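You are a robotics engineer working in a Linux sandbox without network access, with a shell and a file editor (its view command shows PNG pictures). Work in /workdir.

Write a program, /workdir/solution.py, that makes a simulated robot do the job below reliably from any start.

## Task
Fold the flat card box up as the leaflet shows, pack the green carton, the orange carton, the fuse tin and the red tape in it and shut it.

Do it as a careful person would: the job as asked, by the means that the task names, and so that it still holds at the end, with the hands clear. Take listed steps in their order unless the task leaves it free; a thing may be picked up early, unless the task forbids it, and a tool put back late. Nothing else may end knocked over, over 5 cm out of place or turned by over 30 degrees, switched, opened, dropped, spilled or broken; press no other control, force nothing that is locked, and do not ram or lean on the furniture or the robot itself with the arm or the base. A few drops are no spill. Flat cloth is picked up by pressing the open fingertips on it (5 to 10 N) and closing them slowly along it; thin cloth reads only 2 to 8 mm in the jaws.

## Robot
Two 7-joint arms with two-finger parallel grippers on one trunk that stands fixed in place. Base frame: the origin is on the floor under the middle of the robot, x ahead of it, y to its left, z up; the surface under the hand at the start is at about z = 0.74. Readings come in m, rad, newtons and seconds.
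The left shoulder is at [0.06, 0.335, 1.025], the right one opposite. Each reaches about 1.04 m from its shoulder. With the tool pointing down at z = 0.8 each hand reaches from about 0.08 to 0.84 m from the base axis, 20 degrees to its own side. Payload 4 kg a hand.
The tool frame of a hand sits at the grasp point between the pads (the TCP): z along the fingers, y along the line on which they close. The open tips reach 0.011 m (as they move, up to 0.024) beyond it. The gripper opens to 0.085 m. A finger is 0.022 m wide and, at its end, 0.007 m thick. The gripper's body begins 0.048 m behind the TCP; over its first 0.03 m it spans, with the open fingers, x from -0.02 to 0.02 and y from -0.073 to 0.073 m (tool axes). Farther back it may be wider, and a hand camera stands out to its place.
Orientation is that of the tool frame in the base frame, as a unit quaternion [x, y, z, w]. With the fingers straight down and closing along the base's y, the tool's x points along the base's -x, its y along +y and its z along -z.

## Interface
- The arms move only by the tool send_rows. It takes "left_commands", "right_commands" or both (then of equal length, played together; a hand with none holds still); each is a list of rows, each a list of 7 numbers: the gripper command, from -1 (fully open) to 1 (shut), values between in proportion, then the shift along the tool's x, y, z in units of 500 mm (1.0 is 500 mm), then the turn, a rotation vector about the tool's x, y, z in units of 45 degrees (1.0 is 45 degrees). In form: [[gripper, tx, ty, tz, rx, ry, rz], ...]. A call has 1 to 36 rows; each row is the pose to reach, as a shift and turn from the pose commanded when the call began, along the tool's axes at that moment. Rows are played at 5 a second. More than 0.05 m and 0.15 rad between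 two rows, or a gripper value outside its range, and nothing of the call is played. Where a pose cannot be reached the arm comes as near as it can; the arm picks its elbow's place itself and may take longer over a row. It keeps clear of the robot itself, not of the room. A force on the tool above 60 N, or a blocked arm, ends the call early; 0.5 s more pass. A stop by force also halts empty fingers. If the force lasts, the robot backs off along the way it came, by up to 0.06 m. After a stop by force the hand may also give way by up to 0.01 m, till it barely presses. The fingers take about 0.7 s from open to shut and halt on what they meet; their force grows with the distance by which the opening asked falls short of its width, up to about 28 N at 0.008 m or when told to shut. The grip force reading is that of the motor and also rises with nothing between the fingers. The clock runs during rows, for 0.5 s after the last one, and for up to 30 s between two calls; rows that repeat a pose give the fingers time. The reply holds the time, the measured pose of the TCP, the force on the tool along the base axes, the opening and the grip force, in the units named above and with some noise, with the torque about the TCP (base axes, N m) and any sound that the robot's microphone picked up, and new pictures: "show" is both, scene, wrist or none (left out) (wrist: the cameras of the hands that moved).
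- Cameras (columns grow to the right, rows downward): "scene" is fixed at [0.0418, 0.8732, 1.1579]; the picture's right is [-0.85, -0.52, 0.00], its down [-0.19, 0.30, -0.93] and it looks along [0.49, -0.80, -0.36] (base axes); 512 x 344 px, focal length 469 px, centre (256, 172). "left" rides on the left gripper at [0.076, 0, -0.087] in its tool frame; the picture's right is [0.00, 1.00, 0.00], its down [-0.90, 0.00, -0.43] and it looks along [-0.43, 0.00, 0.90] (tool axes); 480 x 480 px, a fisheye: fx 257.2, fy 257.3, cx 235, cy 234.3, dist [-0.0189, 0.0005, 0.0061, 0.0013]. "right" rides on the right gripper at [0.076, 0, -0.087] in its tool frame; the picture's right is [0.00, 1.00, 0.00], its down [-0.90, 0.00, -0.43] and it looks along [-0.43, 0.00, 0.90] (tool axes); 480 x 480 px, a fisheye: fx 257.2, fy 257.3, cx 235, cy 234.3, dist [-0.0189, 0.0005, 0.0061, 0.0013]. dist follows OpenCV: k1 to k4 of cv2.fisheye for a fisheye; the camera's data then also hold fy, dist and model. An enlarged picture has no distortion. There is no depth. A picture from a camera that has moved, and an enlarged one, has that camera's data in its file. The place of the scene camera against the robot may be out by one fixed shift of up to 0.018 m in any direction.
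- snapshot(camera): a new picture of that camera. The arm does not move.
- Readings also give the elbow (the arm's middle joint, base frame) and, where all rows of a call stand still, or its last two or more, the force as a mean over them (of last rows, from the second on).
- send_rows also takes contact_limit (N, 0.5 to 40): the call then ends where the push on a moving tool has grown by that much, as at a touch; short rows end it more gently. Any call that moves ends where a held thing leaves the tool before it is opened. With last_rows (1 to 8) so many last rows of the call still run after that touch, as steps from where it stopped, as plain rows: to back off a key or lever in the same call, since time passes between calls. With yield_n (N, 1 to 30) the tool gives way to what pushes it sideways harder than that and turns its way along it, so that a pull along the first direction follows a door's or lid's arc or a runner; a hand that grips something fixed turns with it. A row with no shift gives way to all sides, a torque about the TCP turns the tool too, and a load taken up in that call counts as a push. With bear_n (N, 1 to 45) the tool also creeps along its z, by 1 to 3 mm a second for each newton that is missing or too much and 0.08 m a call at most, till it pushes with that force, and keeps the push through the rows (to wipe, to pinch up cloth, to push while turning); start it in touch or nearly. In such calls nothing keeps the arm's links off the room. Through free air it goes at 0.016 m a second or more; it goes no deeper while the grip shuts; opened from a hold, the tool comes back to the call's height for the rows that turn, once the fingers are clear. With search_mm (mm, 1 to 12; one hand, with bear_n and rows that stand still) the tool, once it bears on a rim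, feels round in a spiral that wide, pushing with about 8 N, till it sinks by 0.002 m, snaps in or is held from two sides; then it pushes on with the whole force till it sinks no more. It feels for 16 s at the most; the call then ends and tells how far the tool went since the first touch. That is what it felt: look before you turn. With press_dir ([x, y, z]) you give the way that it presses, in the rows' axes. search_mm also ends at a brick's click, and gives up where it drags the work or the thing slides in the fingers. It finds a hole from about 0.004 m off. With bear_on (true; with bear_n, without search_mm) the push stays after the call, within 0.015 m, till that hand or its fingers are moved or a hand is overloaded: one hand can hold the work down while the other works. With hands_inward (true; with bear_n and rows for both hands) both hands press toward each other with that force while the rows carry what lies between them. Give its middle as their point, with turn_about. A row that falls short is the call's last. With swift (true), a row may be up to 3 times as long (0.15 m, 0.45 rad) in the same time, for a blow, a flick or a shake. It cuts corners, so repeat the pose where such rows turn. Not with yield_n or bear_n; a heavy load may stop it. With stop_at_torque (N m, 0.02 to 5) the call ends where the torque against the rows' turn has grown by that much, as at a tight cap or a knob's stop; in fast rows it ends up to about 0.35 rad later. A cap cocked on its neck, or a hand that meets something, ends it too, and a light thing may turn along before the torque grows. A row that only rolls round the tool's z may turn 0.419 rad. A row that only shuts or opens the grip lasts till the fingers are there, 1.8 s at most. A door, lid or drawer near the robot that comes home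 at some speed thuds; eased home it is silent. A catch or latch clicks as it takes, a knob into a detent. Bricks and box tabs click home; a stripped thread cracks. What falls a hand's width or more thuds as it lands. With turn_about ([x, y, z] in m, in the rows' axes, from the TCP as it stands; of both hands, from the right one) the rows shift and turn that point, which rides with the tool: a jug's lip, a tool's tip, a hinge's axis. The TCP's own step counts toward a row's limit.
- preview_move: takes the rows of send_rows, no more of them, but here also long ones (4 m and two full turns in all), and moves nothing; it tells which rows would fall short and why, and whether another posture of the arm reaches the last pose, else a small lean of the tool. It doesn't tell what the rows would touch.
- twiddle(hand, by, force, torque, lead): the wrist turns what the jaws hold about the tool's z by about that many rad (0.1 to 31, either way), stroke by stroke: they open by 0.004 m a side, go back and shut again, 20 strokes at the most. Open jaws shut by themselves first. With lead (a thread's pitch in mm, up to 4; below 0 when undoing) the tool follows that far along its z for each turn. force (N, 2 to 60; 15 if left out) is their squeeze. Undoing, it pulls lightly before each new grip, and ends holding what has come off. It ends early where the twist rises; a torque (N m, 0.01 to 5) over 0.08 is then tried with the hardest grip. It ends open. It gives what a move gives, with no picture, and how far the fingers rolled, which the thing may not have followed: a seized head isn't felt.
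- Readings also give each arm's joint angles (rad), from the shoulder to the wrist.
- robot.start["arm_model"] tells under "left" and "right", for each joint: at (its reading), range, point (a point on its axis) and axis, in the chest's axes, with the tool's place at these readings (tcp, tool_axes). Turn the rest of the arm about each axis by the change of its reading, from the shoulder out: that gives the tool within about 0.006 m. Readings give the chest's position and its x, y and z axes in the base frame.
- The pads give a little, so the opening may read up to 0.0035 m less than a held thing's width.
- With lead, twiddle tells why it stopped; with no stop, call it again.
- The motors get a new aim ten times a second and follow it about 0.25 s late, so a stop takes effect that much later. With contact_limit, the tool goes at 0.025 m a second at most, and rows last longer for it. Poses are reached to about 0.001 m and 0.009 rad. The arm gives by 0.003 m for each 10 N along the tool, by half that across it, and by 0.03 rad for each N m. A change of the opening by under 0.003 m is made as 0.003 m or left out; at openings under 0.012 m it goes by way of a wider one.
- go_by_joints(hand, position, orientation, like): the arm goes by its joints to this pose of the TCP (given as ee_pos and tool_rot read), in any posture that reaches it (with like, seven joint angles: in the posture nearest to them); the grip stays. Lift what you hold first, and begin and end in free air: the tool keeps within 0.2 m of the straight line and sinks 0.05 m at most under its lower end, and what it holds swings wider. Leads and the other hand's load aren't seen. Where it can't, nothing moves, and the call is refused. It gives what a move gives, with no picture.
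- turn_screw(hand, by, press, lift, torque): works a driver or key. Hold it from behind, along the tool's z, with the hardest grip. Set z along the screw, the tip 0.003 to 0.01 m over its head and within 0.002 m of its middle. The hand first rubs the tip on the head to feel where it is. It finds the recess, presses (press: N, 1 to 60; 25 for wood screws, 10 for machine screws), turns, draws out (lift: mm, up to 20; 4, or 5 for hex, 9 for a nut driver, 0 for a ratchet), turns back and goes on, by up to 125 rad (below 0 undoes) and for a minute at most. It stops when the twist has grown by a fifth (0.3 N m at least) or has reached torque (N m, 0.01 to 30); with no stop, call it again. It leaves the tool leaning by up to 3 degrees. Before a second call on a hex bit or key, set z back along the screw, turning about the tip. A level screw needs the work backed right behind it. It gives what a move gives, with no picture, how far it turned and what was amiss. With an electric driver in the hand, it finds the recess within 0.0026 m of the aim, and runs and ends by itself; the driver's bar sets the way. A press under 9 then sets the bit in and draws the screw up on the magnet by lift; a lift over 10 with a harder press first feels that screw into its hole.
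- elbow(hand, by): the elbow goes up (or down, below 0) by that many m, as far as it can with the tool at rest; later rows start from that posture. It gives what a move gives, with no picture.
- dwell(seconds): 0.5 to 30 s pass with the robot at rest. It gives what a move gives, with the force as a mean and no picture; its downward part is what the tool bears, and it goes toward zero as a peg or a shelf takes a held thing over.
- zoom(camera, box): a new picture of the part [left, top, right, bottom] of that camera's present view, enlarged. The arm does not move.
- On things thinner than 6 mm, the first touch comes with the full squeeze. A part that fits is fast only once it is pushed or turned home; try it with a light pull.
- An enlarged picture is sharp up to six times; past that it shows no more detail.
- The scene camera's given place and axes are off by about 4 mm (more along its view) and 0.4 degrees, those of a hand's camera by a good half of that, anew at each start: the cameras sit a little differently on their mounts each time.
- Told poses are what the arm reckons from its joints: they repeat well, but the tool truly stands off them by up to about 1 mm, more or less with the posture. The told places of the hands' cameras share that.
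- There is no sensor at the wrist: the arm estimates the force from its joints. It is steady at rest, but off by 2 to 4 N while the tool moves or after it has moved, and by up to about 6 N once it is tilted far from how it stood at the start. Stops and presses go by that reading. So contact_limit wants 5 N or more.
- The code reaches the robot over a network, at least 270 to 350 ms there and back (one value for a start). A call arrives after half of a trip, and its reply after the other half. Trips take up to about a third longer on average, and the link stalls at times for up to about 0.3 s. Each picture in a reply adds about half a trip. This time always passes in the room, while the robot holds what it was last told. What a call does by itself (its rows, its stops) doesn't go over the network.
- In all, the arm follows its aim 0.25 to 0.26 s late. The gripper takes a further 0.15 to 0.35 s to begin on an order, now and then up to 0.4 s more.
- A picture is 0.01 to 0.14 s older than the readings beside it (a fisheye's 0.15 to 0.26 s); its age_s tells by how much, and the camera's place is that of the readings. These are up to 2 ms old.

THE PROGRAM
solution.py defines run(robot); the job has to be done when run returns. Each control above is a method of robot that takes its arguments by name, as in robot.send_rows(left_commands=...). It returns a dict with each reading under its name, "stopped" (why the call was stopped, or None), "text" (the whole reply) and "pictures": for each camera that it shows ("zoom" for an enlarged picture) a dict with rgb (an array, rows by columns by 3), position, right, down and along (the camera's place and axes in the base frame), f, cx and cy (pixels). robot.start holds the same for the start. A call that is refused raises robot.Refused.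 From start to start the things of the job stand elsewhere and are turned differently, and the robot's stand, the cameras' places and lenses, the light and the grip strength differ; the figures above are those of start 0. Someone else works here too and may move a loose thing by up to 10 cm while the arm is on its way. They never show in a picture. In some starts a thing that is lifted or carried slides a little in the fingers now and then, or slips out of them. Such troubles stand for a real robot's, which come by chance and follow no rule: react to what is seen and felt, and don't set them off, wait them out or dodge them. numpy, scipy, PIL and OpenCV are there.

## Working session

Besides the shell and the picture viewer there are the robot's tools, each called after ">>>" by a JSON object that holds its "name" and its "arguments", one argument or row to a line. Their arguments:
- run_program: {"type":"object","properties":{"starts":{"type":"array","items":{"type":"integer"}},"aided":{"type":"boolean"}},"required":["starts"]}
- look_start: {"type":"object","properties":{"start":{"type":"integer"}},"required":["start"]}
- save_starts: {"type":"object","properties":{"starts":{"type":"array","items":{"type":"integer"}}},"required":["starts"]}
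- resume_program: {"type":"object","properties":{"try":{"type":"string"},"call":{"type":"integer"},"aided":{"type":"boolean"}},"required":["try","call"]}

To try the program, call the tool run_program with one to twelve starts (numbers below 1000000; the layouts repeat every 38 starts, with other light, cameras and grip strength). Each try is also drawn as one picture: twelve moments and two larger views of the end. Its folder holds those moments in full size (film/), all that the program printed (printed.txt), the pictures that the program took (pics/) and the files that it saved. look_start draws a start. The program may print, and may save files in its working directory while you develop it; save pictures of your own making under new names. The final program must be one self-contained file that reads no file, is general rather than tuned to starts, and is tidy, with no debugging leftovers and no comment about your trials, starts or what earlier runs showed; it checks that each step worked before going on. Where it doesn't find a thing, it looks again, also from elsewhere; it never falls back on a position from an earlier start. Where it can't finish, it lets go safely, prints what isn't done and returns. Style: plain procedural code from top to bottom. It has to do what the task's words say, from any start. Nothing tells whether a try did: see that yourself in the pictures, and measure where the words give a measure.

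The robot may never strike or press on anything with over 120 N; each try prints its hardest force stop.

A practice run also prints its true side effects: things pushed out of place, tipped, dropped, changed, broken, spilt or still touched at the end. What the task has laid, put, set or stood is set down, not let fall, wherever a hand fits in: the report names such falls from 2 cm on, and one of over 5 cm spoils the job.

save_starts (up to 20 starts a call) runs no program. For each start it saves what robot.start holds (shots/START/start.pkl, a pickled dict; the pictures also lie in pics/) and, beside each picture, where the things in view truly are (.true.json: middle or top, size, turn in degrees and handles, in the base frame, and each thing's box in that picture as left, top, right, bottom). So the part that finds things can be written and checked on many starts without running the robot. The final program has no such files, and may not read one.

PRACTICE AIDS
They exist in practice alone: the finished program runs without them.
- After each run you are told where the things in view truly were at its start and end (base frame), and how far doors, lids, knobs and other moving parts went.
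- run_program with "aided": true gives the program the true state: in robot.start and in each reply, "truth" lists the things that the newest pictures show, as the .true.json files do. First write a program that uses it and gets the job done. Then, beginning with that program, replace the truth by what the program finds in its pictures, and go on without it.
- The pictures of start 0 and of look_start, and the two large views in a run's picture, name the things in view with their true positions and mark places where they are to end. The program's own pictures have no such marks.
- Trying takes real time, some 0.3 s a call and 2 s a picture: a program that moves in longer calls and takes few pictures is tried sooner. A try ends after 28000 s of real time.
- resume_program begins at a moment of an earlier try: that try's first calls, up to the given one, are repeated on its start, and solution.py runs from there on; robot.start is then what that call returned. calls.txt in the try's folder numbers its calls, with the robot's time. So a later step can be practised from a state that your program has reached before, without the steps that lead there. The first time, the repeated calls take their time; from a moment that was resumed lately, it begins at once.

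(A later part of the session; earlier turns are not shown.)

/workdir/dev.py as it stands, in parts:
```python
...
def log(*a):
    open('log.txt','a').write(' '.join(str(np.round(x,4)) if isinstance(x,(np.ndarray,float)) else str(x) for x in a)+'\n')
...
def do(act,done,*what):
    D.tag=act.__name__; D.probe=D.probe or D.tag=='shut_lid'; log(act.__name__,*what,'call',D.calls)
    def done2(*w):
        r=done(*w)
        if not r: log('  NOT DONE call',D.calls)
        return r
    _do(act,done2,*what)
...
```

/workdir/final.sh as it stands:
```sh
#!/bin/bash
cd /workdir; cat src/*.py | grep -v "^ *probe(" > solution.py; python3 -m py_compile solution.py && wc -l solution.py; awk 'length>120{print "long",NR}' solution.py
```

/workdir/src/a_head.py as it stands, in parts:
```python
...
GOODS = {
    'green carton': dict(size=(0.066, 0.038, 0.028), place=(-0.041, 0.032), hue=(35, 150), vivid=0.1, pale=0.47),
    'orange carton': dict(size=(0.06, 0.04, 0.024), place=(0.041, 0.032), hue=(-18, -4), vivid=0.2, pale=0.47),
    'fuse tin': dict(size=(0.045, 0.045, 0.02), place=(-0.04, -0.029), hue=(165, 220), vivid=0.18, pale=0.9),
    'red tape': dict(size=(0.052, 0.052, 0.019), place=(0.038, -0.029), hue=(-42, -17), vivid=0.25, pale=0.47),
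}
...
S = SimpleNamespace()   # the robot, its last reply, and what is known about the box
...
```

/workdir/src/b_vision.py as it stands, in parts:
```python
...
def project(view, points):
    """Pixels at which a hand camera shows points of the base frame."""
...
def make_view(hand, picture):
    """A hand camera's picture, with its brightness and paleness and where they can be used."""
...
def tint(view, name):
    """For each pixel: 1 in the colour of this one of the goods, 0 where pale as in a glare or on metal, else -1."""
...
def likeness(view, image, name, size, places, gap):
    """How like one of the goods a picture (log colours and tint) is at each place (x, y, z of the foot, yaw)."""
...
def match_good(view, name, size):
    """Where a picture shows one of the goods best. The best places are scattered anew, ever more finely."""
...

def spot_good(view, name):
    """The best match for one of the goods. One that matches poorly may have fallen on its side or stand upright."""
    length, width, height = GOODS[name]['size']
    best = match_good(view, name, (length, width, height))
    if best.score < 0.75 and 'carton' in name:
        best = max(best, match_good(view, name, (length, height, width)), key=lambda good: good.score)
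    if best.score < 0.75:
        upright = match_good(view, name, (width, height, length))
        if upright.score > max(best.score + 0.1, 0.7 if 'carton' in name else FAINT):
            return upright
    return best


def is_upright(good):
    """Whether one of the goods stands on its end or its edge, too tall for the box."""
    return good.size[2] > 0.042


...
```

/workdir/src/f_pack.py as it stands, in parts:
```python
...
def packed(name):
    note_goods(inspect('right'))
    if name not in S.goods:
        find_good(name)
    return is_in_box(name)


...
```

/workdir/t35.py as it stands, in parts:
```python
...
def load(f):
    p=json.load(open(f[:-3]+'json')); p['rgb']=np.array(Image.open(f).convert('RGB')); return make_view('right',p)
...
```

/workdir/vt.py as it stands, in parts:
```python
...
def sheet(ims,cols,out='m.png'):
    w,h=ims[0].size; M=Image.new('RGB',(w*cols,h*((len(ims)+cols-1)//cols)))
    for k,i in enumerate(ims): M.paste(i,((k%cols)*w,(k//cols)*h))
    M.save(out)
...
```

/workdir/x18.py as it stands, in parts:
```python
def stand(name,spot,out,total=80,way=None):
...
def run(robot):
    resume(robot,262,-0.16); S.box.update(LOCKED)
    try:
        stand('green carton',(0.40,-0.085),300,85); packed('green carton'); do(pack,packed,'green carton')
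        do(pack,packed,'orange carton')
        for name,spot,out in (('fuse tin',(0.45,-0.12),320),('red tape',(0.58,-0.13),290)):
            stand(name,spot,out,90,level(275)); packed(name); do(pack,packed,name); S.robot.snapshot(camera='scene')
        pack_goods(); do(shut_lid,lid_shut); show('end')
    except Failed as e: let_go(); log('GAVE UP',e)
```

```bash
cd /workdir && cat src/d_motion.py src/g_run.py
```

```text
# ---------------------------------------------------------------- motion

def measured(hand):
    return np.array(S.reply[hand + '_ee_pos']), Rotation.from_quat(S.reply[hand + '_tool_rot']).as_matrix()


def other(hand):
    return HANDS[hand == 'left']


def lean(toward, angle, camera_way):
    """Tool axes with the fingers down, the wrist leant toward a level direction and the camera on one side."""
    z = -rising(unit(toward), 90 - angle)
    x = unit(camera_way - z * (camera_way @ z))
    return np.column_stack([x, np.cross(z, x), z])


def jaw_way(axes, toward):
    """The line on which the jaws close, pointing roughly this way."""
    return axes[:, 1] * np.sign(axes[:, 1] @ toward)


def pose(point, axes, opening=0., squeeze=False):
    """The hand's aim (TCP, axes, grip) that has the middle between the fingertips at a point."""
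    beyond = np.sqrt(0.0575 ** 2 - (opening / 2 - 0.0055) ** 2) - 0.0332
    return point - axes[:, 2] * beyond, axes, 1. if squeeze else 1 - 2 * opening / STROKE


def shifted(aim, by):
    return (aim[0] + by, *aim[1:])


def within_reach(hand, point, axes):
    """These tool axes, leant toward or away from the shoulder as far as it takes to reach a point."""
    for _ in range(25):
        span = point - axes[:, 2] * WRIST - SHOULDER[hand]
        too_far = np.linalg.norm(span) - np.clip(np.linalg.norm(span), *REACH)
        axes = turn(np.cross(span, UP), np.sign(too_far)) @ axes
    return axes


def blend(a, b, share):
    swing = Rotation.from_matrix(a[1].T @ b[1]).as_rotvec()
    return a[0] + (b[0] - a[0]) * share, a[1] @ Rotation.from_rotvec(swing * share).as_matrix(), b[2]


def row_for(start, aim):
    swing = Rotation.from_matrix(start[1].T @ aim[1]).as_rotvec()
    return [float(v) for v in (aim[2], *(aim[0] - start[0]) @ start[1] / 0.5, *swing / (np.pi / 4))]


def move_hands(paths, step=0.04, swing=0.13, rest=0, carrying=False, **options):
    """Moves hands through lists of aims of equal length. Tells whether a touch ended the move."""
    rows, S.last_hand = [{hand: S.aim[hand] for hand in paths}], list(paths)[-1]
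    for aims in zip(*paths.values()):
        start, aims = rows[-1], dict(zip(paths, aims))
        count = max(max(np.linalg.norm(aim[0] - start[hand][0]) / step,
                        Rotation.from_matrix(start[hand][1].T @ aim[1]).magnitude() / swing)
                    for hand, aim in aims.items())
        rows += [{hand: blend(start[hand], aim, share) for hand, aim in aims.items()}
                 for share in np.linspace(0, 1, int(count) + 2)[1:]]
    rows = rows[1:] + rows[-1:] * rest
    while rows:
        commands = {hand + '_commands': [row_for(S.aim[hand], row[hand]) for row in rows[:36]] for hand in paths}
        S.reply = S.robot.send_rows(**commands, **options)
        stopped, text = S.reply['stopped'] or '', S.reply['text']
        at_row = re.search(r'row (\d+)', stopped)
        played = min(int(at_row.group(1)) if at_row else 36, len(rows))
        S.aim.update(rows[played - 1])
        rows, S.clicked = rows[played:], S.clicked or 'click' in text
        shortfalls = [float(gap) for gap in re.findall(r'short by ([\d.]+) m', text)]
        if stopped or shortfalls or 'bear_n' in options:
            for hand in paths:
                settle(hand)
        require(max(shortfalls, default=0) < 0.015, 'a pose is out of reach')
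        if 'left the tool' in stopped:
            if carrying:
                raise Failed('the thing slipped out of the fingers')
        elif stopped:
            if 'contact_limit' in options:
                return True
            raise Failed(stopped)
    return False


def move(hand, *aims, **options):
    return move_hands({hand: aims}, **options)


def press(hand, newtons, rows, aside=0., **options):
    """Presses straight down from where the hand is."""
    aim = shifted(S.aim[hand], aside)
    move(hand, aim, rest=rows, bear_n=newtons, press_dir=list(-UP @ aim[1]), **options)


def settle(hand):
    """In free air: takes the hand's measured pose as the one that its next rows start from."""
    S.aim[hand] = (*measured(hand), S.aim[hand][2])


def rise(hand, height, **options):
    gap = TABLE + height - S.aim[hand][0][2]
    if gap > 0.003:
        move(hand, shifted(S.aim[hand], UP * gap), rest=1, **options)
        settle(hand)


def heading(way):
    return np.degrees(np.arctan2(way[1], way[0]))


def roll_to(hand, aim):
    """The turn about the vertical that brings a hand to an aim and leaves its last joint far from its stops."""
    def twist(point, axes, grip):
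        return heading(axes[:, 0]) - heading(point - axes[:, 2] * WRIST - SHOULDER[hand])

    joint = -OWN_SIDE[hand][1] * np.degrees(S.reply[hand + '_joint angles'][6])
    turns = np.round((joint + twist(*aim) - twist(*S.aim[hand])) / 360)
    return heading(aim[1][:, 0]) - heading(S.aim[hand][1][:, 0]) - 360 * turns


def lid_gape():
    return 180 - S.box['back wall'] - S.box['lid']


def lid_slopes():
    """Whether the back wall has been folded and has sprung back, so that the lid or the tray is in the air."""
    return 120 <= lid_gape() < 165


def travel(goals, height=0.13, **options):
    """Takes hands up, then across to above their goals, rolling the way that their wrists allow."""
    paths = {}
    if S.box and 20 < lid_gape() < 120:
        height = max(height, OVER_LID)
    elif S.box and lid_slopes() and len(goals) == 2:
        height = max(height, OVER_SLOPE)
    for hand, (point, axes, grip) in goals.items():
        rise(hand, height, **options)
        roll = roll_to(hand, (point, axes, grip))
        above = np.array([*point[:2], max(point[2], TABLE + height)])
        ways = [(blend(S.aim[hand], (above, turn(UP, -roll) @ axes, grip), share), share)
                for share in (0.25, 0.5, 0.75, 1)]
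        paths[hand] = [(aim[0], turn(UP, roll * share) @ aim[1], grip) for aim, share in ways]
    move_hands(paths, rest=1, **options)
    for hand in goals:
        settle(hand)


def set_jaws(hand, opening):
    move(hand, (*S.aim[hand][:2], 1 - 2 * opening / STROKE), rest=4)


def tuck_elbow():
    """Swings the right elbow inward, since the room's wall is close on that side. The hand must be in free air."""
    joints = S.reply['right_joint angles']
    if joints[2] < 0.3:
        try:
            S.reply = S.robot.go_by_joints(
                hand='right', position=S.reply['right_ee_pos'], orientation=S.reply['right_tool_rot'],
                like=[1., 0.6, 0.9, 1.5, -0.4, 1.3, joints[6]])
        except S.robot.Refused:
            S.reply = S.robot.elbow(hand='right', by=0.2)
        settle('right')


def overhead(hand, spot, roll=None):
    """The aim from which a hand's camera looks down on the table under a spot."""
    way = OWN_SIDE[hand] if roll is None else level(roll)
    point = spot - way * 0.035
    return pose(point, within_reach(hand, point, lean(way, 0, way)), STROKE)


def parked(hand, y):
    """Where a hand waits while the other works at this y."""
    y = max(y + OWN_SIDE[hand][1] * 0.33, min(-0.3, y - 0.27))
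    return pose(np.array([0.45, y, TABLE + 0.24]), lean(OWN_SIDE[hand], 5, OWN_SIDE[hand]), STROKE)


def hover(hand, spot, roll=None, height=0.13):
    """Takes a hand's camera over a spot; the other hand goes out of the way."""
    y = S.box['y'] if S.box else spot[1]
    travel({other(hand): parked(other(hand), y), hand: overhead(hand, spot, roll)}, height)
    tuck_elbow()


# ---------------------------------------------------------------- looking

def take_view(hand):
    return make_view(hand, S.robot.snapshot(camera=hand)['pictures'][hand])


def find_blank(views):
    """Whether these pictures show the flat blank anywhere on the table."""
    box = refine(search({**FLAT, 'x': 0.5, 'y': 0.08, 'yaw': 0, 'on lid': 0}, views, 0.26), views)
    found = max(support(box, view) for view in views) > 0.5
    S.box = box if found else None
    return found


def calibrate():
    """Looks at the blank with each camera turned four ways, to learn how the cameras sit on their mounts."""
    views = []
    for hand, y, order in (('left', max(S.box['y'], 0), 1), ('right', min(S.box['y'], 0.1), -1)):
        for roll, height in ((270, 0.2), (330, 0.12), (390, 0.2), (450, 0.12))[::order]:
            hover(hand, np.array([np.clip(S.box['x'], 0.42, 0.54), y, TABLE + height]), roll, 0.1)
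            views.append(take_view(hand))
    S.box = refine(S.box, views, calibrate=True)
    return min(support(S.box, view) for view in views) > 0.6


def survey():
    """Finds the blank and the goods."""
    for spot in (None, (0.48, 0.1), (0.45, 0.25), (0.5, -0.05)):
        S.box, S.mount_error = None, {hand: np.zeros(6) for hand in HANDS}
        if spot:
            hover('left', np.array([*spot, TABLE + 0.27]))
        views = [take_view('left')] if spot else [make_view(hand, S.robot.start['pictures'][hand]) for hand in HANDS]
        if find_blank(views) and calibrate():
            break
    else:
        raise Failed('the flat box is not to be seen')
    note_goods(make_view('right', S.robot.start['pictures']['right']))
    for name in GOODS:
        if name not in S.goods:
            find_good(name)
    S.goods_edge = max(good.foot[1] for good in S.goods.values()) + 0.07


def look_at_box(hand, panels=()):
    """Finds the box in a new picture, and how these panels are folded. Gives the picture, or None if it fails."""
    def best_fit(boxes):
        return max((fit_box(guess, view, panels) for guess in boxes), key=lambda fit: fit[1])

    view = take_view(hand)
    guesses = [{**S.box, 'on lid': rocked} for rocked in (0, 1)] if lid_slopes() else [S.box]
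    box, sure = best_fit(guesses)
    if sure < 0.7:
        moved, sure_moved = best_fit(search(guess, [view], 0.2) for guess in guesses)
        if sure_moved > max(sure + 0.1, 0.55):
            box, sure = moved, sure_moved
    if sure < 0.45:
        return None
    S.box = {**box, 'yaw': (box['yaw'] + 180) % 360 - 180}
    return view


def box_stayed(hand):
    """Takes a last look before a hand goes down, and tells whether the box is still where it was."""
    before = S.box
    require(look_at_box(hand), 'the box is not where it was')
    gap = np.hypot(S.box['x'] - before['x'], S.box['y'] - before['y']) + abs(S.box['yaw'] - before['yaw']) / 600
    gap += abs(S.box['on lid'] - before['on lid'])
    if gap < 0.01:
        S.box = {**before, 'x': (before['x'] + S.box['x']) / 2, 'y': (before['y'] + S.box['y']) / 2}
    return gap < 0.01


def inspect(hand, panels=(), y=0., height=0.13):
    """Looks at the box from above; from higher up and with the other camera if need be."""
    for hand, height in ((hand, height), (hand, 0.25), (other(hand), 0.25)):
        hover(hand, box_point(0, y, height + 0.02), height=min(height, 0.2))
        view = look_at_box(hand, panels)
        if view:
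            return view
    raise Failed('the box is not to be seen')


def note_goods(view):
    """Notes the goods that a picture shows and gives their names. Faint ones count only where last seen."""
    seen = {name: good for name, good in spot_goods(view).items() if good.score > CLEAR
            or name in S.goods and np.linalg.norm((good.foot - S.goods[name].foot)[:2]) < 0.015}
    S.goods.update(seen)
    return set(seen)


def find_good(name):
    """Looks for one of the goods from place after place until it shows clearly, and notes the best match."""
    y, matches = min(S.box['y'], 0.1), []
    for x, y, roll in ((0.45, y - 0.22, 360), (0.52, y - 0.03, 270), (0.4, -0.3, 420), (0.56, -0.25, 300),
                       (0.38, y, 330), (0.58, y, 390)):
        hover('right', np.array([x, y, TABLE + 0.2]), roll)
        matches += [good for key, good in spot_goods(take_view('right')).items() if key == name]
        if matches and matches[-1].score > CLEAR:
            break
    require(matches, f'the {name} is not to be seen')
    S.goods[name] = max(matches, key=lambda good: good.score)


# ---------------------------------------------------------------- the job

def let_go():
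    """After a failure: puts back what is still held, frees the fingers and lifts both hands."""
    for hand in (S.last_hand, other(S.last_hand)):
        try:
            settle(hand)
            if hand == 'right' and S.held and still_held():
                carry_to(S.held)
                lower(S.held, 0.03)
                release()
            elif S.reply[hand + '_width'] > 0.0005:
                set_jaws(hand, min(S.reply[hand + '_width'] + 0.015, STROKE))
            rise(hand, 0.16, step=0.02)
        except Failed as failure:
            settle(hand)
            if hand == 'right' and 'blocked' in str(failure):
                tuck_elbow()
    S.held = None


def do(act, done, *what):
    """Tries a step, harder each time, until a look at the work shows it done."""
    effort, trouble = 0, 'it did not stay'
    for _ in range(8):
        try:
            place_box()
            act(*what, effort)
            effort = min(effort + 1, 2)
        except Failed as failure:
            trouble = failure
            let_go()
        if done(*what):
            return
    raise Failed(f'{act.__name__.replace("_", " ")} failed: {trouble}')


def fold_box():
    for side in ('left', 'right') if box_point(-0.15, 0)[0] > 0.3 else ('right', 'left'):
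        do(fold_side, side_stands, side)
    do(fold_ears, ears_in, 'back', 165, 72)
    do(fold_ears, ears_in, 'front', 165, 76)
    do(crease_front, front_creased)
    do(lock_front, front_locked)
    do(fold_ears, ears_in, 'back', 180, 88)
    do(fold_back, back_folded)
    for side in SIDES:
        do(fold_wing, wing_in, side)
    do(fold_flap, flap_creased)
    do(set_on_floor, on_floor)


def pack_goods():
    for name in [*GOODS, *GOODS]:
        if not is_in_box(name):
            do(pack, packed, name)
    require(all(map(is_in_box, GOODS)), 'not all of the goods lie in the box')


def run(robot):
    S.robot, S.reply, S.box, S.held, S.clicked, S.last_hand = robot, robot.start, None, None, False, 'right'
    S.aim, S.goods = {hand: (*measured(hand), -1.) for hand in HANDS}, {}
    undone = ['folding the box', 'packing the goods', 'shutting the lid']
    try:
        survey()
        fold_box()
        undone.pop(0)
        pack_goods()
        undone.pop(0)
        do(shut_lid, lid_shut)
        print('The box is folded, packed and shut.')
    except (Failed, robot.Refused) as trouble:
        let_go()
        print(f'Not done: {", ".join(undone)} ({trouble}).')
```

```bash
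cd /workdir && cat dev.py; cat t37.py t38.py; ls runs/099_start7865 | head; ls runs/099_start7865/pics | tail -5
```

```text
# ======== development only
import pickle,time
D=SimpleNamespace(T={},now={},n=0,probe=False,tag='',calls=0,keep=True)
def log(*a):
    open('log.txt','a').write(' '.join(str(np.round(x,4)) if isinstance(x,(np.ndarray,float)) else str(x) for x in a)+'\n')
def absorb(r):
    if r.get('truth'): D.now={t['name'].replace('flat card box ',''):t for t in r['truth']}; D.T.update(D.now)
def true_box():
    T=D.now; b=D.T['flat card box']; x,y=b['centre'][:2]; yaw=b['yaw']
    if all(k in T for k in ('left side','right side','front wall','back wall')):
        p=[np.array(T[k]['pivot']) for k in ('left side','right side','front wall','back wall')]
        x,y=np.mean(p+[b['centre']],0)[:2]; e=unit(p[1]-p[0]); f=unit(p[3]-p[2]); yaw=np.degrees(np.arctan2(e[1]-f[0],e[0]+f[1]))
    rocked=int(b.get('tilt',0)>8)
    if rocked:
        lever=0.0815*(1-cos(b['tilt'])); x,y=b['centre'][0]+lever*sin(yaw),b['centre'][1]-lever*cos(yaw)
        if 'back wall' in T: x,y=T['back wall']['pivot'][0]+0.0815*sin(yaw),T['back wall']['pivot'][1]-0.0815*cos(yaw)
    return {**dict(x=x,y=y,yaw=yaw,**{k:D.T[k]['now'] if k in D.T else 0 for k in FLAT}),'on lid':rocked}
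def short(k): return ''.join(w[0] for w in k.split()).upper() if ' ' in k else k
def berr():
    t=true_box(); return 'e(%.1f,%.1f,%.1f)'%((S.box['x']-t['x'])*1e3,(S.box['y']-t['y'])*1e3,(S.box['yaw']-t['yaw']+180)%360-180)
def show(tag):
    b=true_box(); old=getattr(D,'shown',{}); D.shown=b
    log(tag,' '.join('%s=%.0f'%(short(k),b[k]) for k in FLAT if abs(b[k]-old.get(k,0))>1.5))
def probe(tag):
    if not D.probe: return
    S.robot.snapshot(camera='scene'); h=S.last_hand
    p,R=measured(h); q=(p+R[:,2]*0.024-box_point(0,0))@turn(UP,S.box['yaw'])*1e3
    show('   .%s%s F%s w%.1f tip%s'%(tag,berr(),np.round(S.reply[h+'_ft_force']).astype(int),S.reply[h+'_width']*1e3,np.round(q).astype(int)))
def take_view(hand):
    pic=S.robot.snapshot(camera=hand)['pictures'][hand]; D.n+=1
    if D.keep: pickle.dump(dict(hand=hand,pic=pic,truth=true_box(),T=D.T,seen=list(D.now),prior=S.box,tag=D.tag,mount=S.mount_error),open('look%03d.pkl'%D.n,'wb'))
    return make_view(hand,pic)
_fb=fit_box
def fit_box(box,view,panels):
    r=_fb(box,view,panels); D.sure.append('%.2f'%r[1]); return r
_lb=look_at_box
def look_at_box(hand,panels=()):
    D.sure=[]; v=_lb(hand,panels); t=true_box()
    names=[n for p in panels for n in states(S.box,p)[-1]]
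    log('  look%d'%D.n,hand[0],'/'.join(D.sure),berr() if v else 'NOT SEEN','(%.3f,%.3f,%.0f)'%(t['x'],t['y'],t['yaw']) if not panels else '',' '.join('%s%.0f/%.0f'%(short(k),S.box[k],t[k]) for k in names),'rock%d/%d'%(S.box['on lid'],t['on lid']) if S.box['on lid'] or t['on lid'] else '')
    return v
_sg=spot_goods
def spot_goods(view):
    seen=_sg(view); o=[]
    for k,g in seen.items():
        t=D.T.get(k)
        if t: e=(g.foot-(*t['centre'][:2],t['foot_top_z'][0]))*1e3; o.append('%s%.2f(%.0f,%.0f,%.0f%s)%s'%(k[0].upper(),g.score,*e,';%.0f'%((g.yaw-t['yaw']+90)%180-90) if 'carton' in k else '',('' if k in D.now else '?')+('U' if is_upright(g) else '')))
    log('  goods%d'%D.n,*o,*['%s-tilt%d'%(k[0].upper(),D.T[k]['tilt']) for k in GOODS if k in D.T and D.T[k]['tilt']>3]); return seen
_cal=calibrate
def calibrate():
    r=_cal(); log('cal',r,berr(),*[np.round(e,1).tolist() for e in S.mount_error.values()]); return r
_mh=move_hands
def move_hands(paths,**k):
    try: return _mh(paths,**k)
    finally:
        extra=[l for l in S.reply['text'].split('\n') if not l.startswith(('left_','right_','chest','clock')) and 'joints allow' not in l and 'stops so far' not in l and 'changed by as much' not in l and 'left the tool' not in l and l.strip() and not ('contact_limit' in k and 'stop' in l.lower())]
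        e=S.reply['right_elbow'][1]; q=[S.reply[h+'_joint angles'][6] for h in HANDS]
        if e<-0.385 or max(np.abs(q))>2.95: log('     elbow',e,q)
        if extra: log('     >',' | '.join(extra)[:200])
_te=tuck_elbow
def tuck_elbow():
    a=S.reply['right_joint angles'][2],S.reply['right_elbow'][1]; c=D.calls; _te()
    if D.calls>c: log('     tuck',a,'->',S.reply['right_joint angles'][2],S.reply['right_elbow'][1])
_lo=lower
def lower(aim,by):
    r=_lo(aim,by); log('   touch %.1f'%(r*1e3),'F',S.reply['right_ft_force'][2],'w%.1f f%.0f'%(S.reply['right_width']*1e3,S.reply['right_finger_force'])); return r
_tk=close_on
def close_on(name,*a):
    r=_tk(name,*a); log('   took',r,'w%.1f f%.0f'%(S.reply['right_width']*1e3,S.reply['right_finger_force']),'roll %.0f'%(heading(S.aim['right'][1][:,0])%360)); return r
_F=Failed.__init__
def _init(s,*a): log('  FAILED',*a,'call',D.calls); _F(s,*a)
Failed.__init__=_init
_do=do
def do(act,done,*what):
    D.tag=act.__name__; D.probe=D.probe or D.tag=='shut_lid'; log(act.__name__,*what,'call',D.calls)
    def done2(*w):
        r=done(*w)
        if not r: log('  NOT DONE call',D.calls)
        return r
    _do(act,done2,*what)
class Counter:
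    def __init__(s,r): s.r=r; s.start=r.start; s.Refused=r.Refused; absorb(r.start)
    def __getattr__(s,k):
        def f(**a):
            D.calls+=1; r=getattr(s.r,k)(**a); absorb(r); return r
        return f
_run=run
def run(robot):
    _run(Counter(robot)); show('end')
def resume(robot,calls,edge=-0.065,mount=None):
    D.calls=calls; robot=Counter(robot); S.robot=robot; S.goods_edge=edge; D.n=200; S.held=None; S.clicked=False; S.last_hand='right'; S.goods={}
    robot.snapshot(camera='scene'); S.reply=robot.dwell(seconds=0.5)
    S.aim={h:(*measured(h),1. if S.reply[h+'_width']<0.012 else float(np.clip(1-2*S.reply[h+'_width']/STROKE,-1,1))) for h in HANDS}
    S.mount_error={h:np.array(mount[k] if mount else np.zeros(6)) for k,h in enumerate(HANDS)}; S.box=true_box(); show('resume')
from vt import *
for f in sorted(glob.glob('runs/098_start7865/look*.pkl')):
    l=pickle.load(open(f,'rb'))
    if l['tag']!='edge': continue
    S.mount_error=l['mount']; v=make_view('right',l['pic']); o=[]
    for k in ('red tape','fuse tin'):
        a,w,h=GOODS[k]['size']; t=l['T'][k]; g0=match_good(v,k,(a,w,h)); g=match_good(v,k,(w,h,a))
        o.append('%s tilt%2d flat %.2f edge %.2f %s yaw %.0f'%(k[0],t['tilt'],g0.score,g.score,np.round((g.foot-(*t['centre'][:2],0.74))*1e3).astype(int),(g.yaw-t['yaw']+90)%180-90))
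    print(f[-7:-4],*o,sep=' | ')
from vt import *
import re
from multiprocessing import Pool
F=[]
for d in sorted(sum((glob.glob('runs/%s_start*'%r) for r in ('094','084','080','067','068','045','055','098')),[])):
    try: F+=['%s/look%03d.pkl'%(d,int(n)) for n in sorted(set(re.findall(r'goods(\d+) ',open(d+'/log.txt').read())))]
    except FileNotFoundError: pass
def one(f):
    try: l=pickle.load(open(f,'rb'))
    except FileNotFoundError: return []
    if 'mount' not in l: return []
    S.mount_error=l['mount']; v=make_view(l['hand'],l['pic']); o=[]
    for k,g in spot_goods(v).items():
        t=l['T'].get(k)
        if t: o.append((bool(is_upright(g)),round(float(g.score),2),k[0],int(np.hypot(*(g.foot[:2]-t['centre'][:2]))*1e3),round(t['tilt']),f[5:],l['tag']))
    return o
if __name__=='__main__':
    print(len(F))
    with Pool(2) as P: r=sum(P.map(one,F),[])
    pickle.dump(r,open('t38.pkl','wb'))
    up=[x for x in r if x[0] and not x[5].startswith('098')]
    print(len(r),len(up),'near',sum(x[3]<25 for x in up)); print(*[x[1:] for x in sorted(up)[::-1][:16]],sep='\n'); print('near:',*[x[1:] for x in sorted(up)[::-1] if x[3]<25][:12],sep='\n')
    print('098:',[x[1:4] for x in r if x[0] and x[5].startswith('098')])
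calls.txt
film
film.png
log.txt
look201.pkl
look202.pkl
look203.pkl
look204.pkl
look205.pkl
look206.pkl
922_right.png
925_right.json
925_right.png
927_right.json
927_right.png
```

```bash
cd /workdir && cat vt.py mont.py | head -50; cat > t39.py <<'EOF'
from vt import *
ims=[]
for n in (226,227,228,232,233,240):
    l=pickle.load(open('runs/099_start7865/look%03d.pkl'%n,'rb'))
    S.mount_error=l['mount']; v=make_view('right',l['pic']); t=l['T']['fuse tin']
    im=np.ascontiguousarray(l['pic']['rgb']).copy()
    p=project(v,np.array(t['centre'])); 
    g=match_good(v,'fuse tin',(0.045,0.02,0.045)); print(n,g.score,np.round((g.foot-(*t['centre'][:2],0.74))*1e3),g.yaw,t['yaw'],v.position)
    x,y=int(p[0]),int(p[1]); 
    im=cv2.copyMakeBorder(im,100,100,100,100,cv2.BORDER_CONSTANT)
    c=im[y+20:y+180,x+20:x+180]; ims.append(cv2.resize(c,(400,400),interpolation=cv2.INTER_CUBIC))
cv2.imwrite('tin_edge.png',np.vstack([np.hstack(ims[:3]),np.hstack(ims[3:])])[...,::-1])
EOF
./final.sh; python3 t39.py
```

```text
import pickle,json,time,sys,glob
exec(open('src/a_head.py').read()+open('src/b_vision.py').read())
from PIL import Image,ImageDraw
def shot(s):
    d=pickle.load(open(f'shots/{s}/start.pkl','rb')); T={}
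    for c in ('scene','right','left'):
        t=json.load(open(f'shots/{s}/pics/000_{c}.true.json'))
        T.update({x['name'].replace('flat card box ',''):x for x in (t if isinstance(t,list) else t['things'])})
    return d,T
def true_box(T):
    b=T['flat card box']; x,y=b['centre'][:2]; yaw=b['yaw']
    if all(k in T for k in ('left side','right side','front wall','back wall')):
        p=[np.array(T[k]['pivot']) for k in ('left side','right side','front wall','back wall')]
        x,y=np.mean(p+[b['centre']],0)[:2]; e=unit(p[1]-p[0]); f=unit(p[3]-p[2]); yaw=np.degrees(np.arctan2(e[1]-f[0],e[0]+f[1]))
    return dict(x=x,y=y,yaw=yaw,**{k:T[k]['now'] for k in PANELS if k in T and 'now' in T[k]})
def overlay(view,box,k=2):
    im=Image.fromarray(np.clip(view.rgb-8,0,255).astype(np.uint8)).resize((480*k,480*k),Image.BICUBIC); D=ImageDraw.Draw(im)
    px,seen=visible_edges(box,view); c=contrast(view,px[seen],[-1,0,1])[0].max(axis=1)
    for (a,b),v in zip(px[seen],c):
        D.line([*((a*.8+b*.2+.5)*k),*((a*.2+b*.8+.5)*k)],fill=(0,255,0) if v>.2 else (0,128,255) if v>.12 else (255,0,0))
    return im

def looks(run): return [pickle.load(open(f,'rb')) for f in sorted(glob.glob(f'runs/{run}/look*.pkl'))]
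def sheet(ims,cols,out='m.png'):
    w,h=ims[0].size; M=Image.new('RGB',(w*cols,h*((len(ims)+cols-1)//cols)))
    for k,i in enumerate(ims): M.paste(i,((k%cols)*w,(k//cols)*h))
    M.save(out)
def calib(L):
    S.mount_error={h:np.zeros(6) for h in HANDS}
    views=[make_view(l['hand'],l['pic']) for l in L if l['tag']=='cal']; t=L[0]['truth']
    b=refine(dict(t,x=t['x']+.003,y=t['y']-.003),views,calibrate=True)
    return b,t,views
def err(b,t): return '%.1f,%.1f,%.1f'%((b['x']-t['x'])*1e3,(b['y']-t['y'])*1e3,b['yaw']-t['yaw'])
RUNS=['036_start0','038_start13','038_start17','038_start33']
import sys,glob
from PIL import Image,ImageDraw
out=sys.argv[1]; cols=int(sys.argv[2]); fs=sys.argv[3:]
ims=[Image.open(f).convert('RGB') for f in fs]
w=max(i.width for i in ims);h=max(i.height for i in ims)
M=Image.new('RGB',(w*cols,h*((len(ims)+cols-1)//cols)))
for k,(i,f) in enumerate(zip(ims,fs)):
    ImageDraw.Draw(i).text((2,2),f.split('/')[-1],fill=(255,255,0))
    M.paste(i,((k%cols)*w,(k//cols)*h))
M.save(out)
1465 solution.py
226 0.47723585 [  10. -213.   12.] 163.35496298873207 50.0 [ 0.5096 -0.161   0.948 ]
227 0.5045177 [2. 3. 0.] 47.59192380308527 50.0 [ 0.4908 -0.191   1.0378]
228 0.45496866 [4. 1. 4.] 47.235854434629054 50.0 [ 0.52   -0.0408  1.0366]
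232 0.4416963 [0. 6. 0.] 49.7819710529411 50.0 [0.6156 0.0495 1.0368]
233 0.3867812 [ 39. 172.   0.] 180.94723793368644 50.0 [ 0.5071 -0.1643  0.9491]
240 0.47969002 [  11. -212.   12.] 162.04272266060397 50.0 [ 0.5113 -0.1587  0.9491]
```

View /workdir/tin_edge.png

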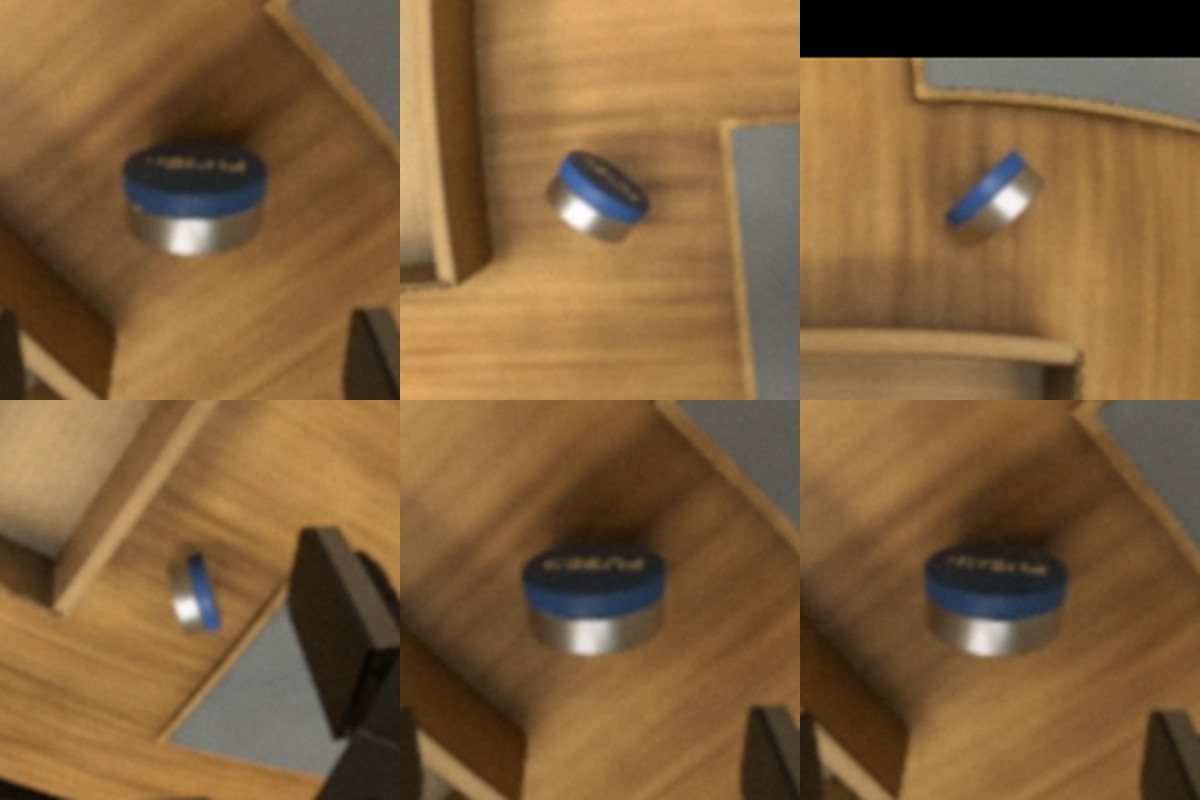

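```bash
cd /workdir && cat > t40.py <<'EOF'
from vt import *
ims=[]
fs=['runs/099_start7865/look%03d.pkl'%n for n in (219,220,221,223,224,226,227,228,232,233,240,247)]+[f for f in sorted(glob.glob('runs/098_start7865/look*.pkl')) if pickle.load(open(f,'rb'))['tag']=='edge']
for f in fs:
    l=pickle.load(open(f,'rb'))
    S.mount_error=l['mount']; v=make_view('right',l['pic']); t=l['T']['fuse tin']
    if t['tilt']<60: continue
    col=tint(v,'fuse tin'); image=np.dstack([np.log(v.rgb),col]); o=[]
    r=np.random.default_rng(0)
    for w in (0.02,0.009):
        pl=np.array([*t['centre'][:2],0.74,t['yaw']])+r.normal(size=(4000,4))*(0.004,0.004,0.002,5)
        s=likeness(v,image,'fuse tin',(0.045,w,0.045),pl,0.0015); g=match_good(v,'fuse tin',(0.045,w,0.045))
        o.append('w%.0f true %.2f found %.2f %s'%(w*1e3,s.max(),g.score,np.round((g.foot-(*t['centre'][:2],0.74))*1e3).astype(int)))
    print(f[5:8],f[-7:-4],*o,'flat %.2f'%match_good(v,'fuse tin',(0.045,0.045,0.02)).score,sep=' | ')
    p=project(v,np.array(t['centre'])); x,y=int(p[0]),int(p[1])
    im=cv2.copyMakeBorder(np.uint8((col+1)*127),100,100,100,100,cv2.BORDER_CONSTANT)
    im2=cv2.copyMakeBorder(np.ascontiguousarray(l['pic']['rgb']),100,100,100,100,cv2.BORDER_CONSTANT)
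    if 0<x<480 and 0<y<480: ims.append(Image.fromarray(np.hstack([im2[y+50:y+150,x+50:x+150],np.dstack([im[y+50:y+150,x+50:x+150]]*3)])).resize((300,150)))
sheet(ims,4,'tin_edge.png')
EOF
python3 t40.py
```

```text
099 | 219 | w20 true 0.47 found 0.47 [ 2 -2  0] | w9 true 0.66 found 0.69 [ 7 -6  0] | flat 0.28
099 | 220 | w20 true 0.48 found 0.49 [1 3 0] | w9 true 0.63 found 0.63 [ 6 -1  0] | flat 0.35
099 | 221 | w20 true 0.45 found 0.45 [3 0 1] | w9 true 0.71 found 0.73 [ 7 -5  0] | flat 0.31
099 | 223 | w20 true 0.45 found 0.46 [ 4 -2  0] | w9 true 0.58 found 0.58 [ 8 -6  0] | flat 0.47
099 | 224 | w20 true 0.45 found 0.46 [3 6 9] | w9 true 0.59 found 0.61 [ 8 -3  0] | flat 0.36
099 | 226 | w20 true 0.45 found 0.48 [  10 -213   12] | w9 true 0.60 found 0.60 [ 6 -3  0] | flat 0.38
099 | 227 | w20 true 0.50 found 0.50 [2 3 0] | w9 true 0.63 found 0.64 [ 6 -1  0] | flat 0.35
099 | 228 | w20 true 0.45 found 0.45 [4 1 4] | w9 true 0.70 found 0.71 [ 7 -5  0] | flat 0.28
099 | 232 | w20 true 0.45 found 0.44 [0 6 0] | w9 true 0.60 found 0.61 [5 2 0] | flat 0.34
099 | 233 | w20 true 0.47 found 0.39 [ 39 172   0] | w9 true 0.66 found 0.65 [ 7 -3  0] | flat 0.43
099 | 240 | w20 true 0.42 found 0.48 [  11 -212   12] | w9 true 0.61 found 0.61 [ 7 -3  0] | flat 0.34
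099 | 247 | w20 true 0.43 found 0.49 [  11 -212   12] | w9 true 0.62 found 0.61 [ 7 -2  0] | flat 0.35
098 | 210 | w20 true 0.46 found 0.46 [ 8  6 10] | w9 true 0.70 found 0.73 [ 7 -6  0] | flat 0.18
098 | 211 | w20 true 0.53 found 0.53 [2 3 0] | w9 true 0.63 found 0.63 [ 7 -1  0] | flat 0.39
098 | 212 | w20 true 0.48 found 0.51 [ 8  3 11] | w9 true 0.75 found 0.75 [ 7 -5  0] | flat 0.18
098 | 213 | w20 true 0.51 found 0.51 [ 5 -2  0] | w9 true 0.58 found 0.57 [10 -7  0] | flat 0.52
098 | 214 | w20 true 0.54 found 0.54 [-2  4  0] | w9 true 0.79 found 0.77 [4 0 0] | flat 0.33
098 | 215 | w20 true 0.44 found 0.43 [3 1 0] | w9 true 0.64 found 0.66 [ 7 -2  0] | flat 0.30
```

View /workdir/tin_edge.png

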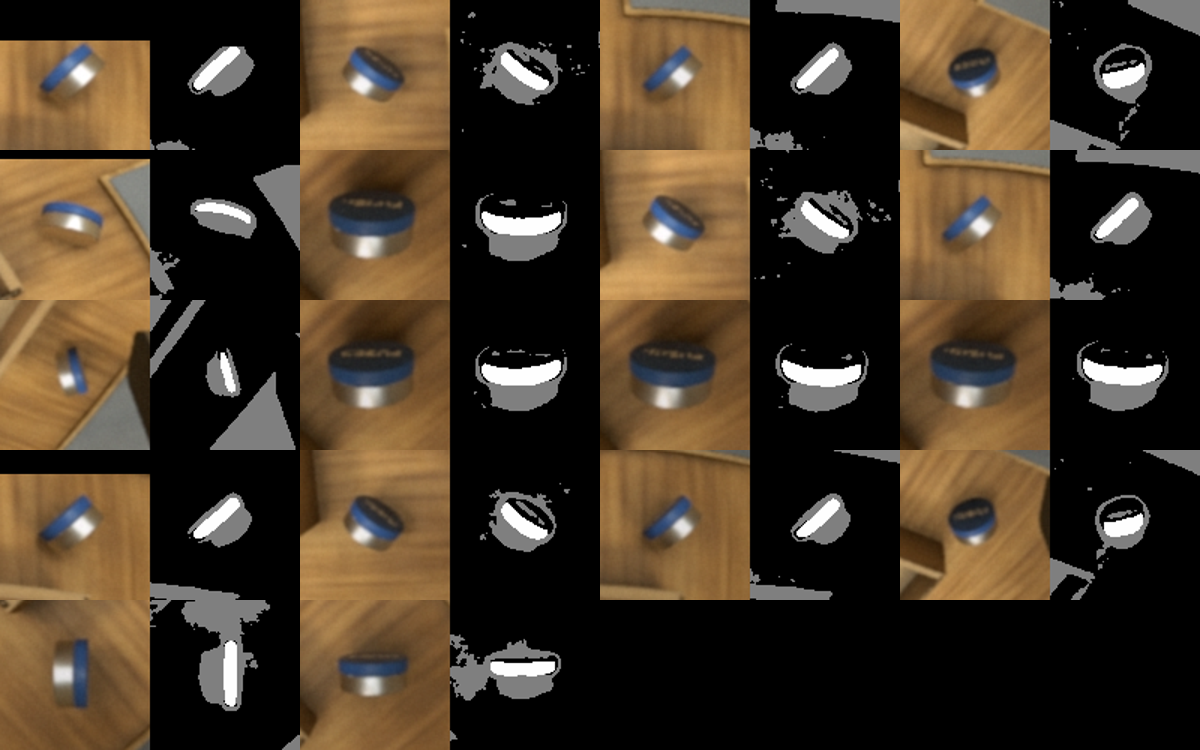

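```bash
cd /workdir && python3 - <<'EOF'
p='src/b_vision.py'; s=open(p).read()
old=s[s.index("def spot_good(view, name):"):s.index("def is_upright(good):")]
new='''def spot_good(view, name):
    """The best match for one of the goods. One that matches poorly may have fallen on its side or stand upright.

    Of a tin on its edge only the lid's rim stands out, since the bare metal mirrors the table.
    """
    length, width, height = GOODS[name]['size']
    best = match_good(view, name, (length, width, height))
    if best.score < 0.75 and 'carton' in name:
        best = max(best, match_good(view, name, (length, height, width)), key=lambda good: good.score)
    if best.score < 0.75:
        upright = match_good(view, name, (width, 0.009 if 'tin' in name else height, length))
        if upright.score > max(best.score + 0.1, 0.7 if 'carton' in name else 0.55):
            return upright
    return best


'''
open(p,'w').write(s.replace(old,new))
s=open('x18.py').read()
s=s.replace("""        stand('green carton',(0.40,-0.085),300,85); packed('green carton'); do(pack,packed,'green carton')
""","""        packed('green carton'); do(pack,packed,'green carton')
""")
open('x19.py','w').write(s)
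EOF
sed -i "s/'055','098')/'055','098','099')/; s/not x\[5\].startswith('098')/not x[5].startswith(('098','099'))/; s/x\[5\].startswith('098')\])/x[5].startswith(('098','099'))])/" t38.py; (timeout 1500 python3 t38.py > t38.out 2>&1 &) ; ./mk.sh dev.py x19.py
```

```text
1604 solution.py
```

>>> {"name": "resume_program", "arguments": {
  "try": "095_start7865",
  "call": 262,
  "aided": true
}}

```text
start 7865: the program ran to its end; ended at 1193 s after 215 calls; force stops 0; side effects: goods board was pushed out of place; picture: runs/100_start7865/film.png
truly, at the start (base frame, m): flat card box middle [0.478, 0.135, 0.741], turned -9.0 degrees; green carton middle [0.36, -0.237, 0.765], turned 95.0 degrees; flat card box inside top [0.478, 0.137, 0.743], turned -9.0 degrees; orange carton middle [0.443, -0.231, 0.763], turned 95.0 degrees; fuse tin middle [0.369, -0.354, 0.761], turned 5.0 degrees; red tape middle [0.452, -0.347, 0.76], turned 5.0 degrees; flat card box right side middle [0.596, 0.117, 0.741], turned to 0.0 degrees (shut 90.0, open 0.0); flat card box front wall middle [0.462, 0.032, 0.741], turned to -0.0 degrees (shut 90.0, open 0.0); flat card box right front ear middle [0.579, 0.012, 0.741], turned to -0.0 degrees (shut 90.0, open 0.0); flat card box wall top middle [0.458, 0.007, 0.741], turned to -0.0 degrees (shut 90.0, open 0.0); small goods board middle [0.406, -0.296, 0.745], turned 5.0 degrees; flat card box right back ear middle [0.611, 0.22, 0.741], turned to 0.0 degrees (shut 90.0, open 0.0); flat card box back wall middle [0.494, 0.238, 0.741], turned to -0.0 degrees (shut 90.0, open 0.0); flat card box inner wall middle [0.454, -0.019, 0.741], turned to 0.0 degrees (shut 90.0, open 0.0); flat card box left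 side middle [0.36, 0.153, 0.741], turned to 0.0 degrees (shut 90.0, open 0.0); flat card box left front ear middle [0.344, 0.048, 0.741], turned to -0.0 degrees (shut 90.0, open 0.0)
truly, at the end (base frame, m): flat card box middle [0.519, 0.036, 0.741], turned 0.0 degrees; flat card box inside top [0.519, 0.038, 0.743], turned 0.0 degrees; flat card box wall top middle [0.519, -0.042, 0.786], turned to 91.7 degrees (shut 90.0, open 0.0); flat card box front wall middle [0.519, -0.046, 0.764], turned to 89.3 degrees (shut 90.0, open 0.0); flat card box lid flap middle [0.519, -0.034, 0.769], turned to 86.9 degrees (shut 90.0, open 0.0); flat card box inner wall middle [0.519, -0.038, 0.764], turned to 87.4 degrees (shut 90.0, open 0.0); flat card box lid middle [0.519, 0.043, 0.787], turned to 92.5 degrees (shut 90.0, open 0.0); flat card box right lid wing middle [0.609, 0.04, 0.77], turned to 97.9 degrees (shut 90.0, open 0.0); flat card box left lid wing middle [0.43, 0.041, 0.77], turned to 98.6 degrees (shut 90.0, open 0.0); flat card box right side middle [0.616, 0.036, 0.764], turned to 89.5 degrees (shut 90.0, open 0.0); flat card box left side middle [0.423, 0.037, 0.764], turned to 89.4 degrees (shut 90.0, open 0.0); flat card box back wall middle [0.52, 0.119, 0.764], turned to 87.2 degrees (shut 90.0, open 0.0); flat card box right back ear middle [0.591, 0.115, 0.764], turned to 89.4 degrees (shut 90.0, open 0.0); flat card box left back ear middle [0.448, 0.115, 0.764], turned to 89.3 degrees (shut 90.0, open 0.0); blue t-shirt middle [0.602, 0.585, 0.786], its own corners (two of the hem, then the upper outer ends) [[0.56, 0.487, 0.742], [0.578, 0.518, 0.741], [0.642, 0.488, 0.77], [0.628, 0.489, 0.744]], the middle of its top edge [0.624, 0.643, 0.819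], 12% lying open; small goods board middle [0.411, -0.4, 0.745], turned 17.0 degrees
truly, parts that move: flat card box right side turns from 90 (shut) to 0 (open) degrees: 0 at the start, 0 to 89.5 on the way, 89.5 at the end; flat card box front wall turns from 90 (shut) to 0 (open) degrees: -0 at the start, -0 to 89.6 on the way, 89.3 at the end; flat card box right front ear turns from 90 (shut) to 0 (open) degrees: -0 at the start, -0 to 89.6 on the way, 89.6 at the end; flat card box wall top turns from 90 (shut) to 0 (open) degrees: -0 at the start, -0 to 92.8 on the way, 91.7 at the end; flat card box right back ear turns from 90 (shut) to 0 (open) degrees: 0 at the start, 0 to 93.6 on the way, 89.4 at the end; flat card box back wall turns from 90 (shut) to 0 (open) degrees: -0 at the start, -0 to 90.7 on the way, 87.2 at the end; flat card box inner wall turns from 90 (shut) to 0 (open) degrees: 0 at the start, 0 to 87.9 on the way, 87.4 at the end; flat card box left side turns from 90 (shut) to 0 (open) degrees: 0 at the start, 0 to 89.5 on the way, 89.4 at the end
```

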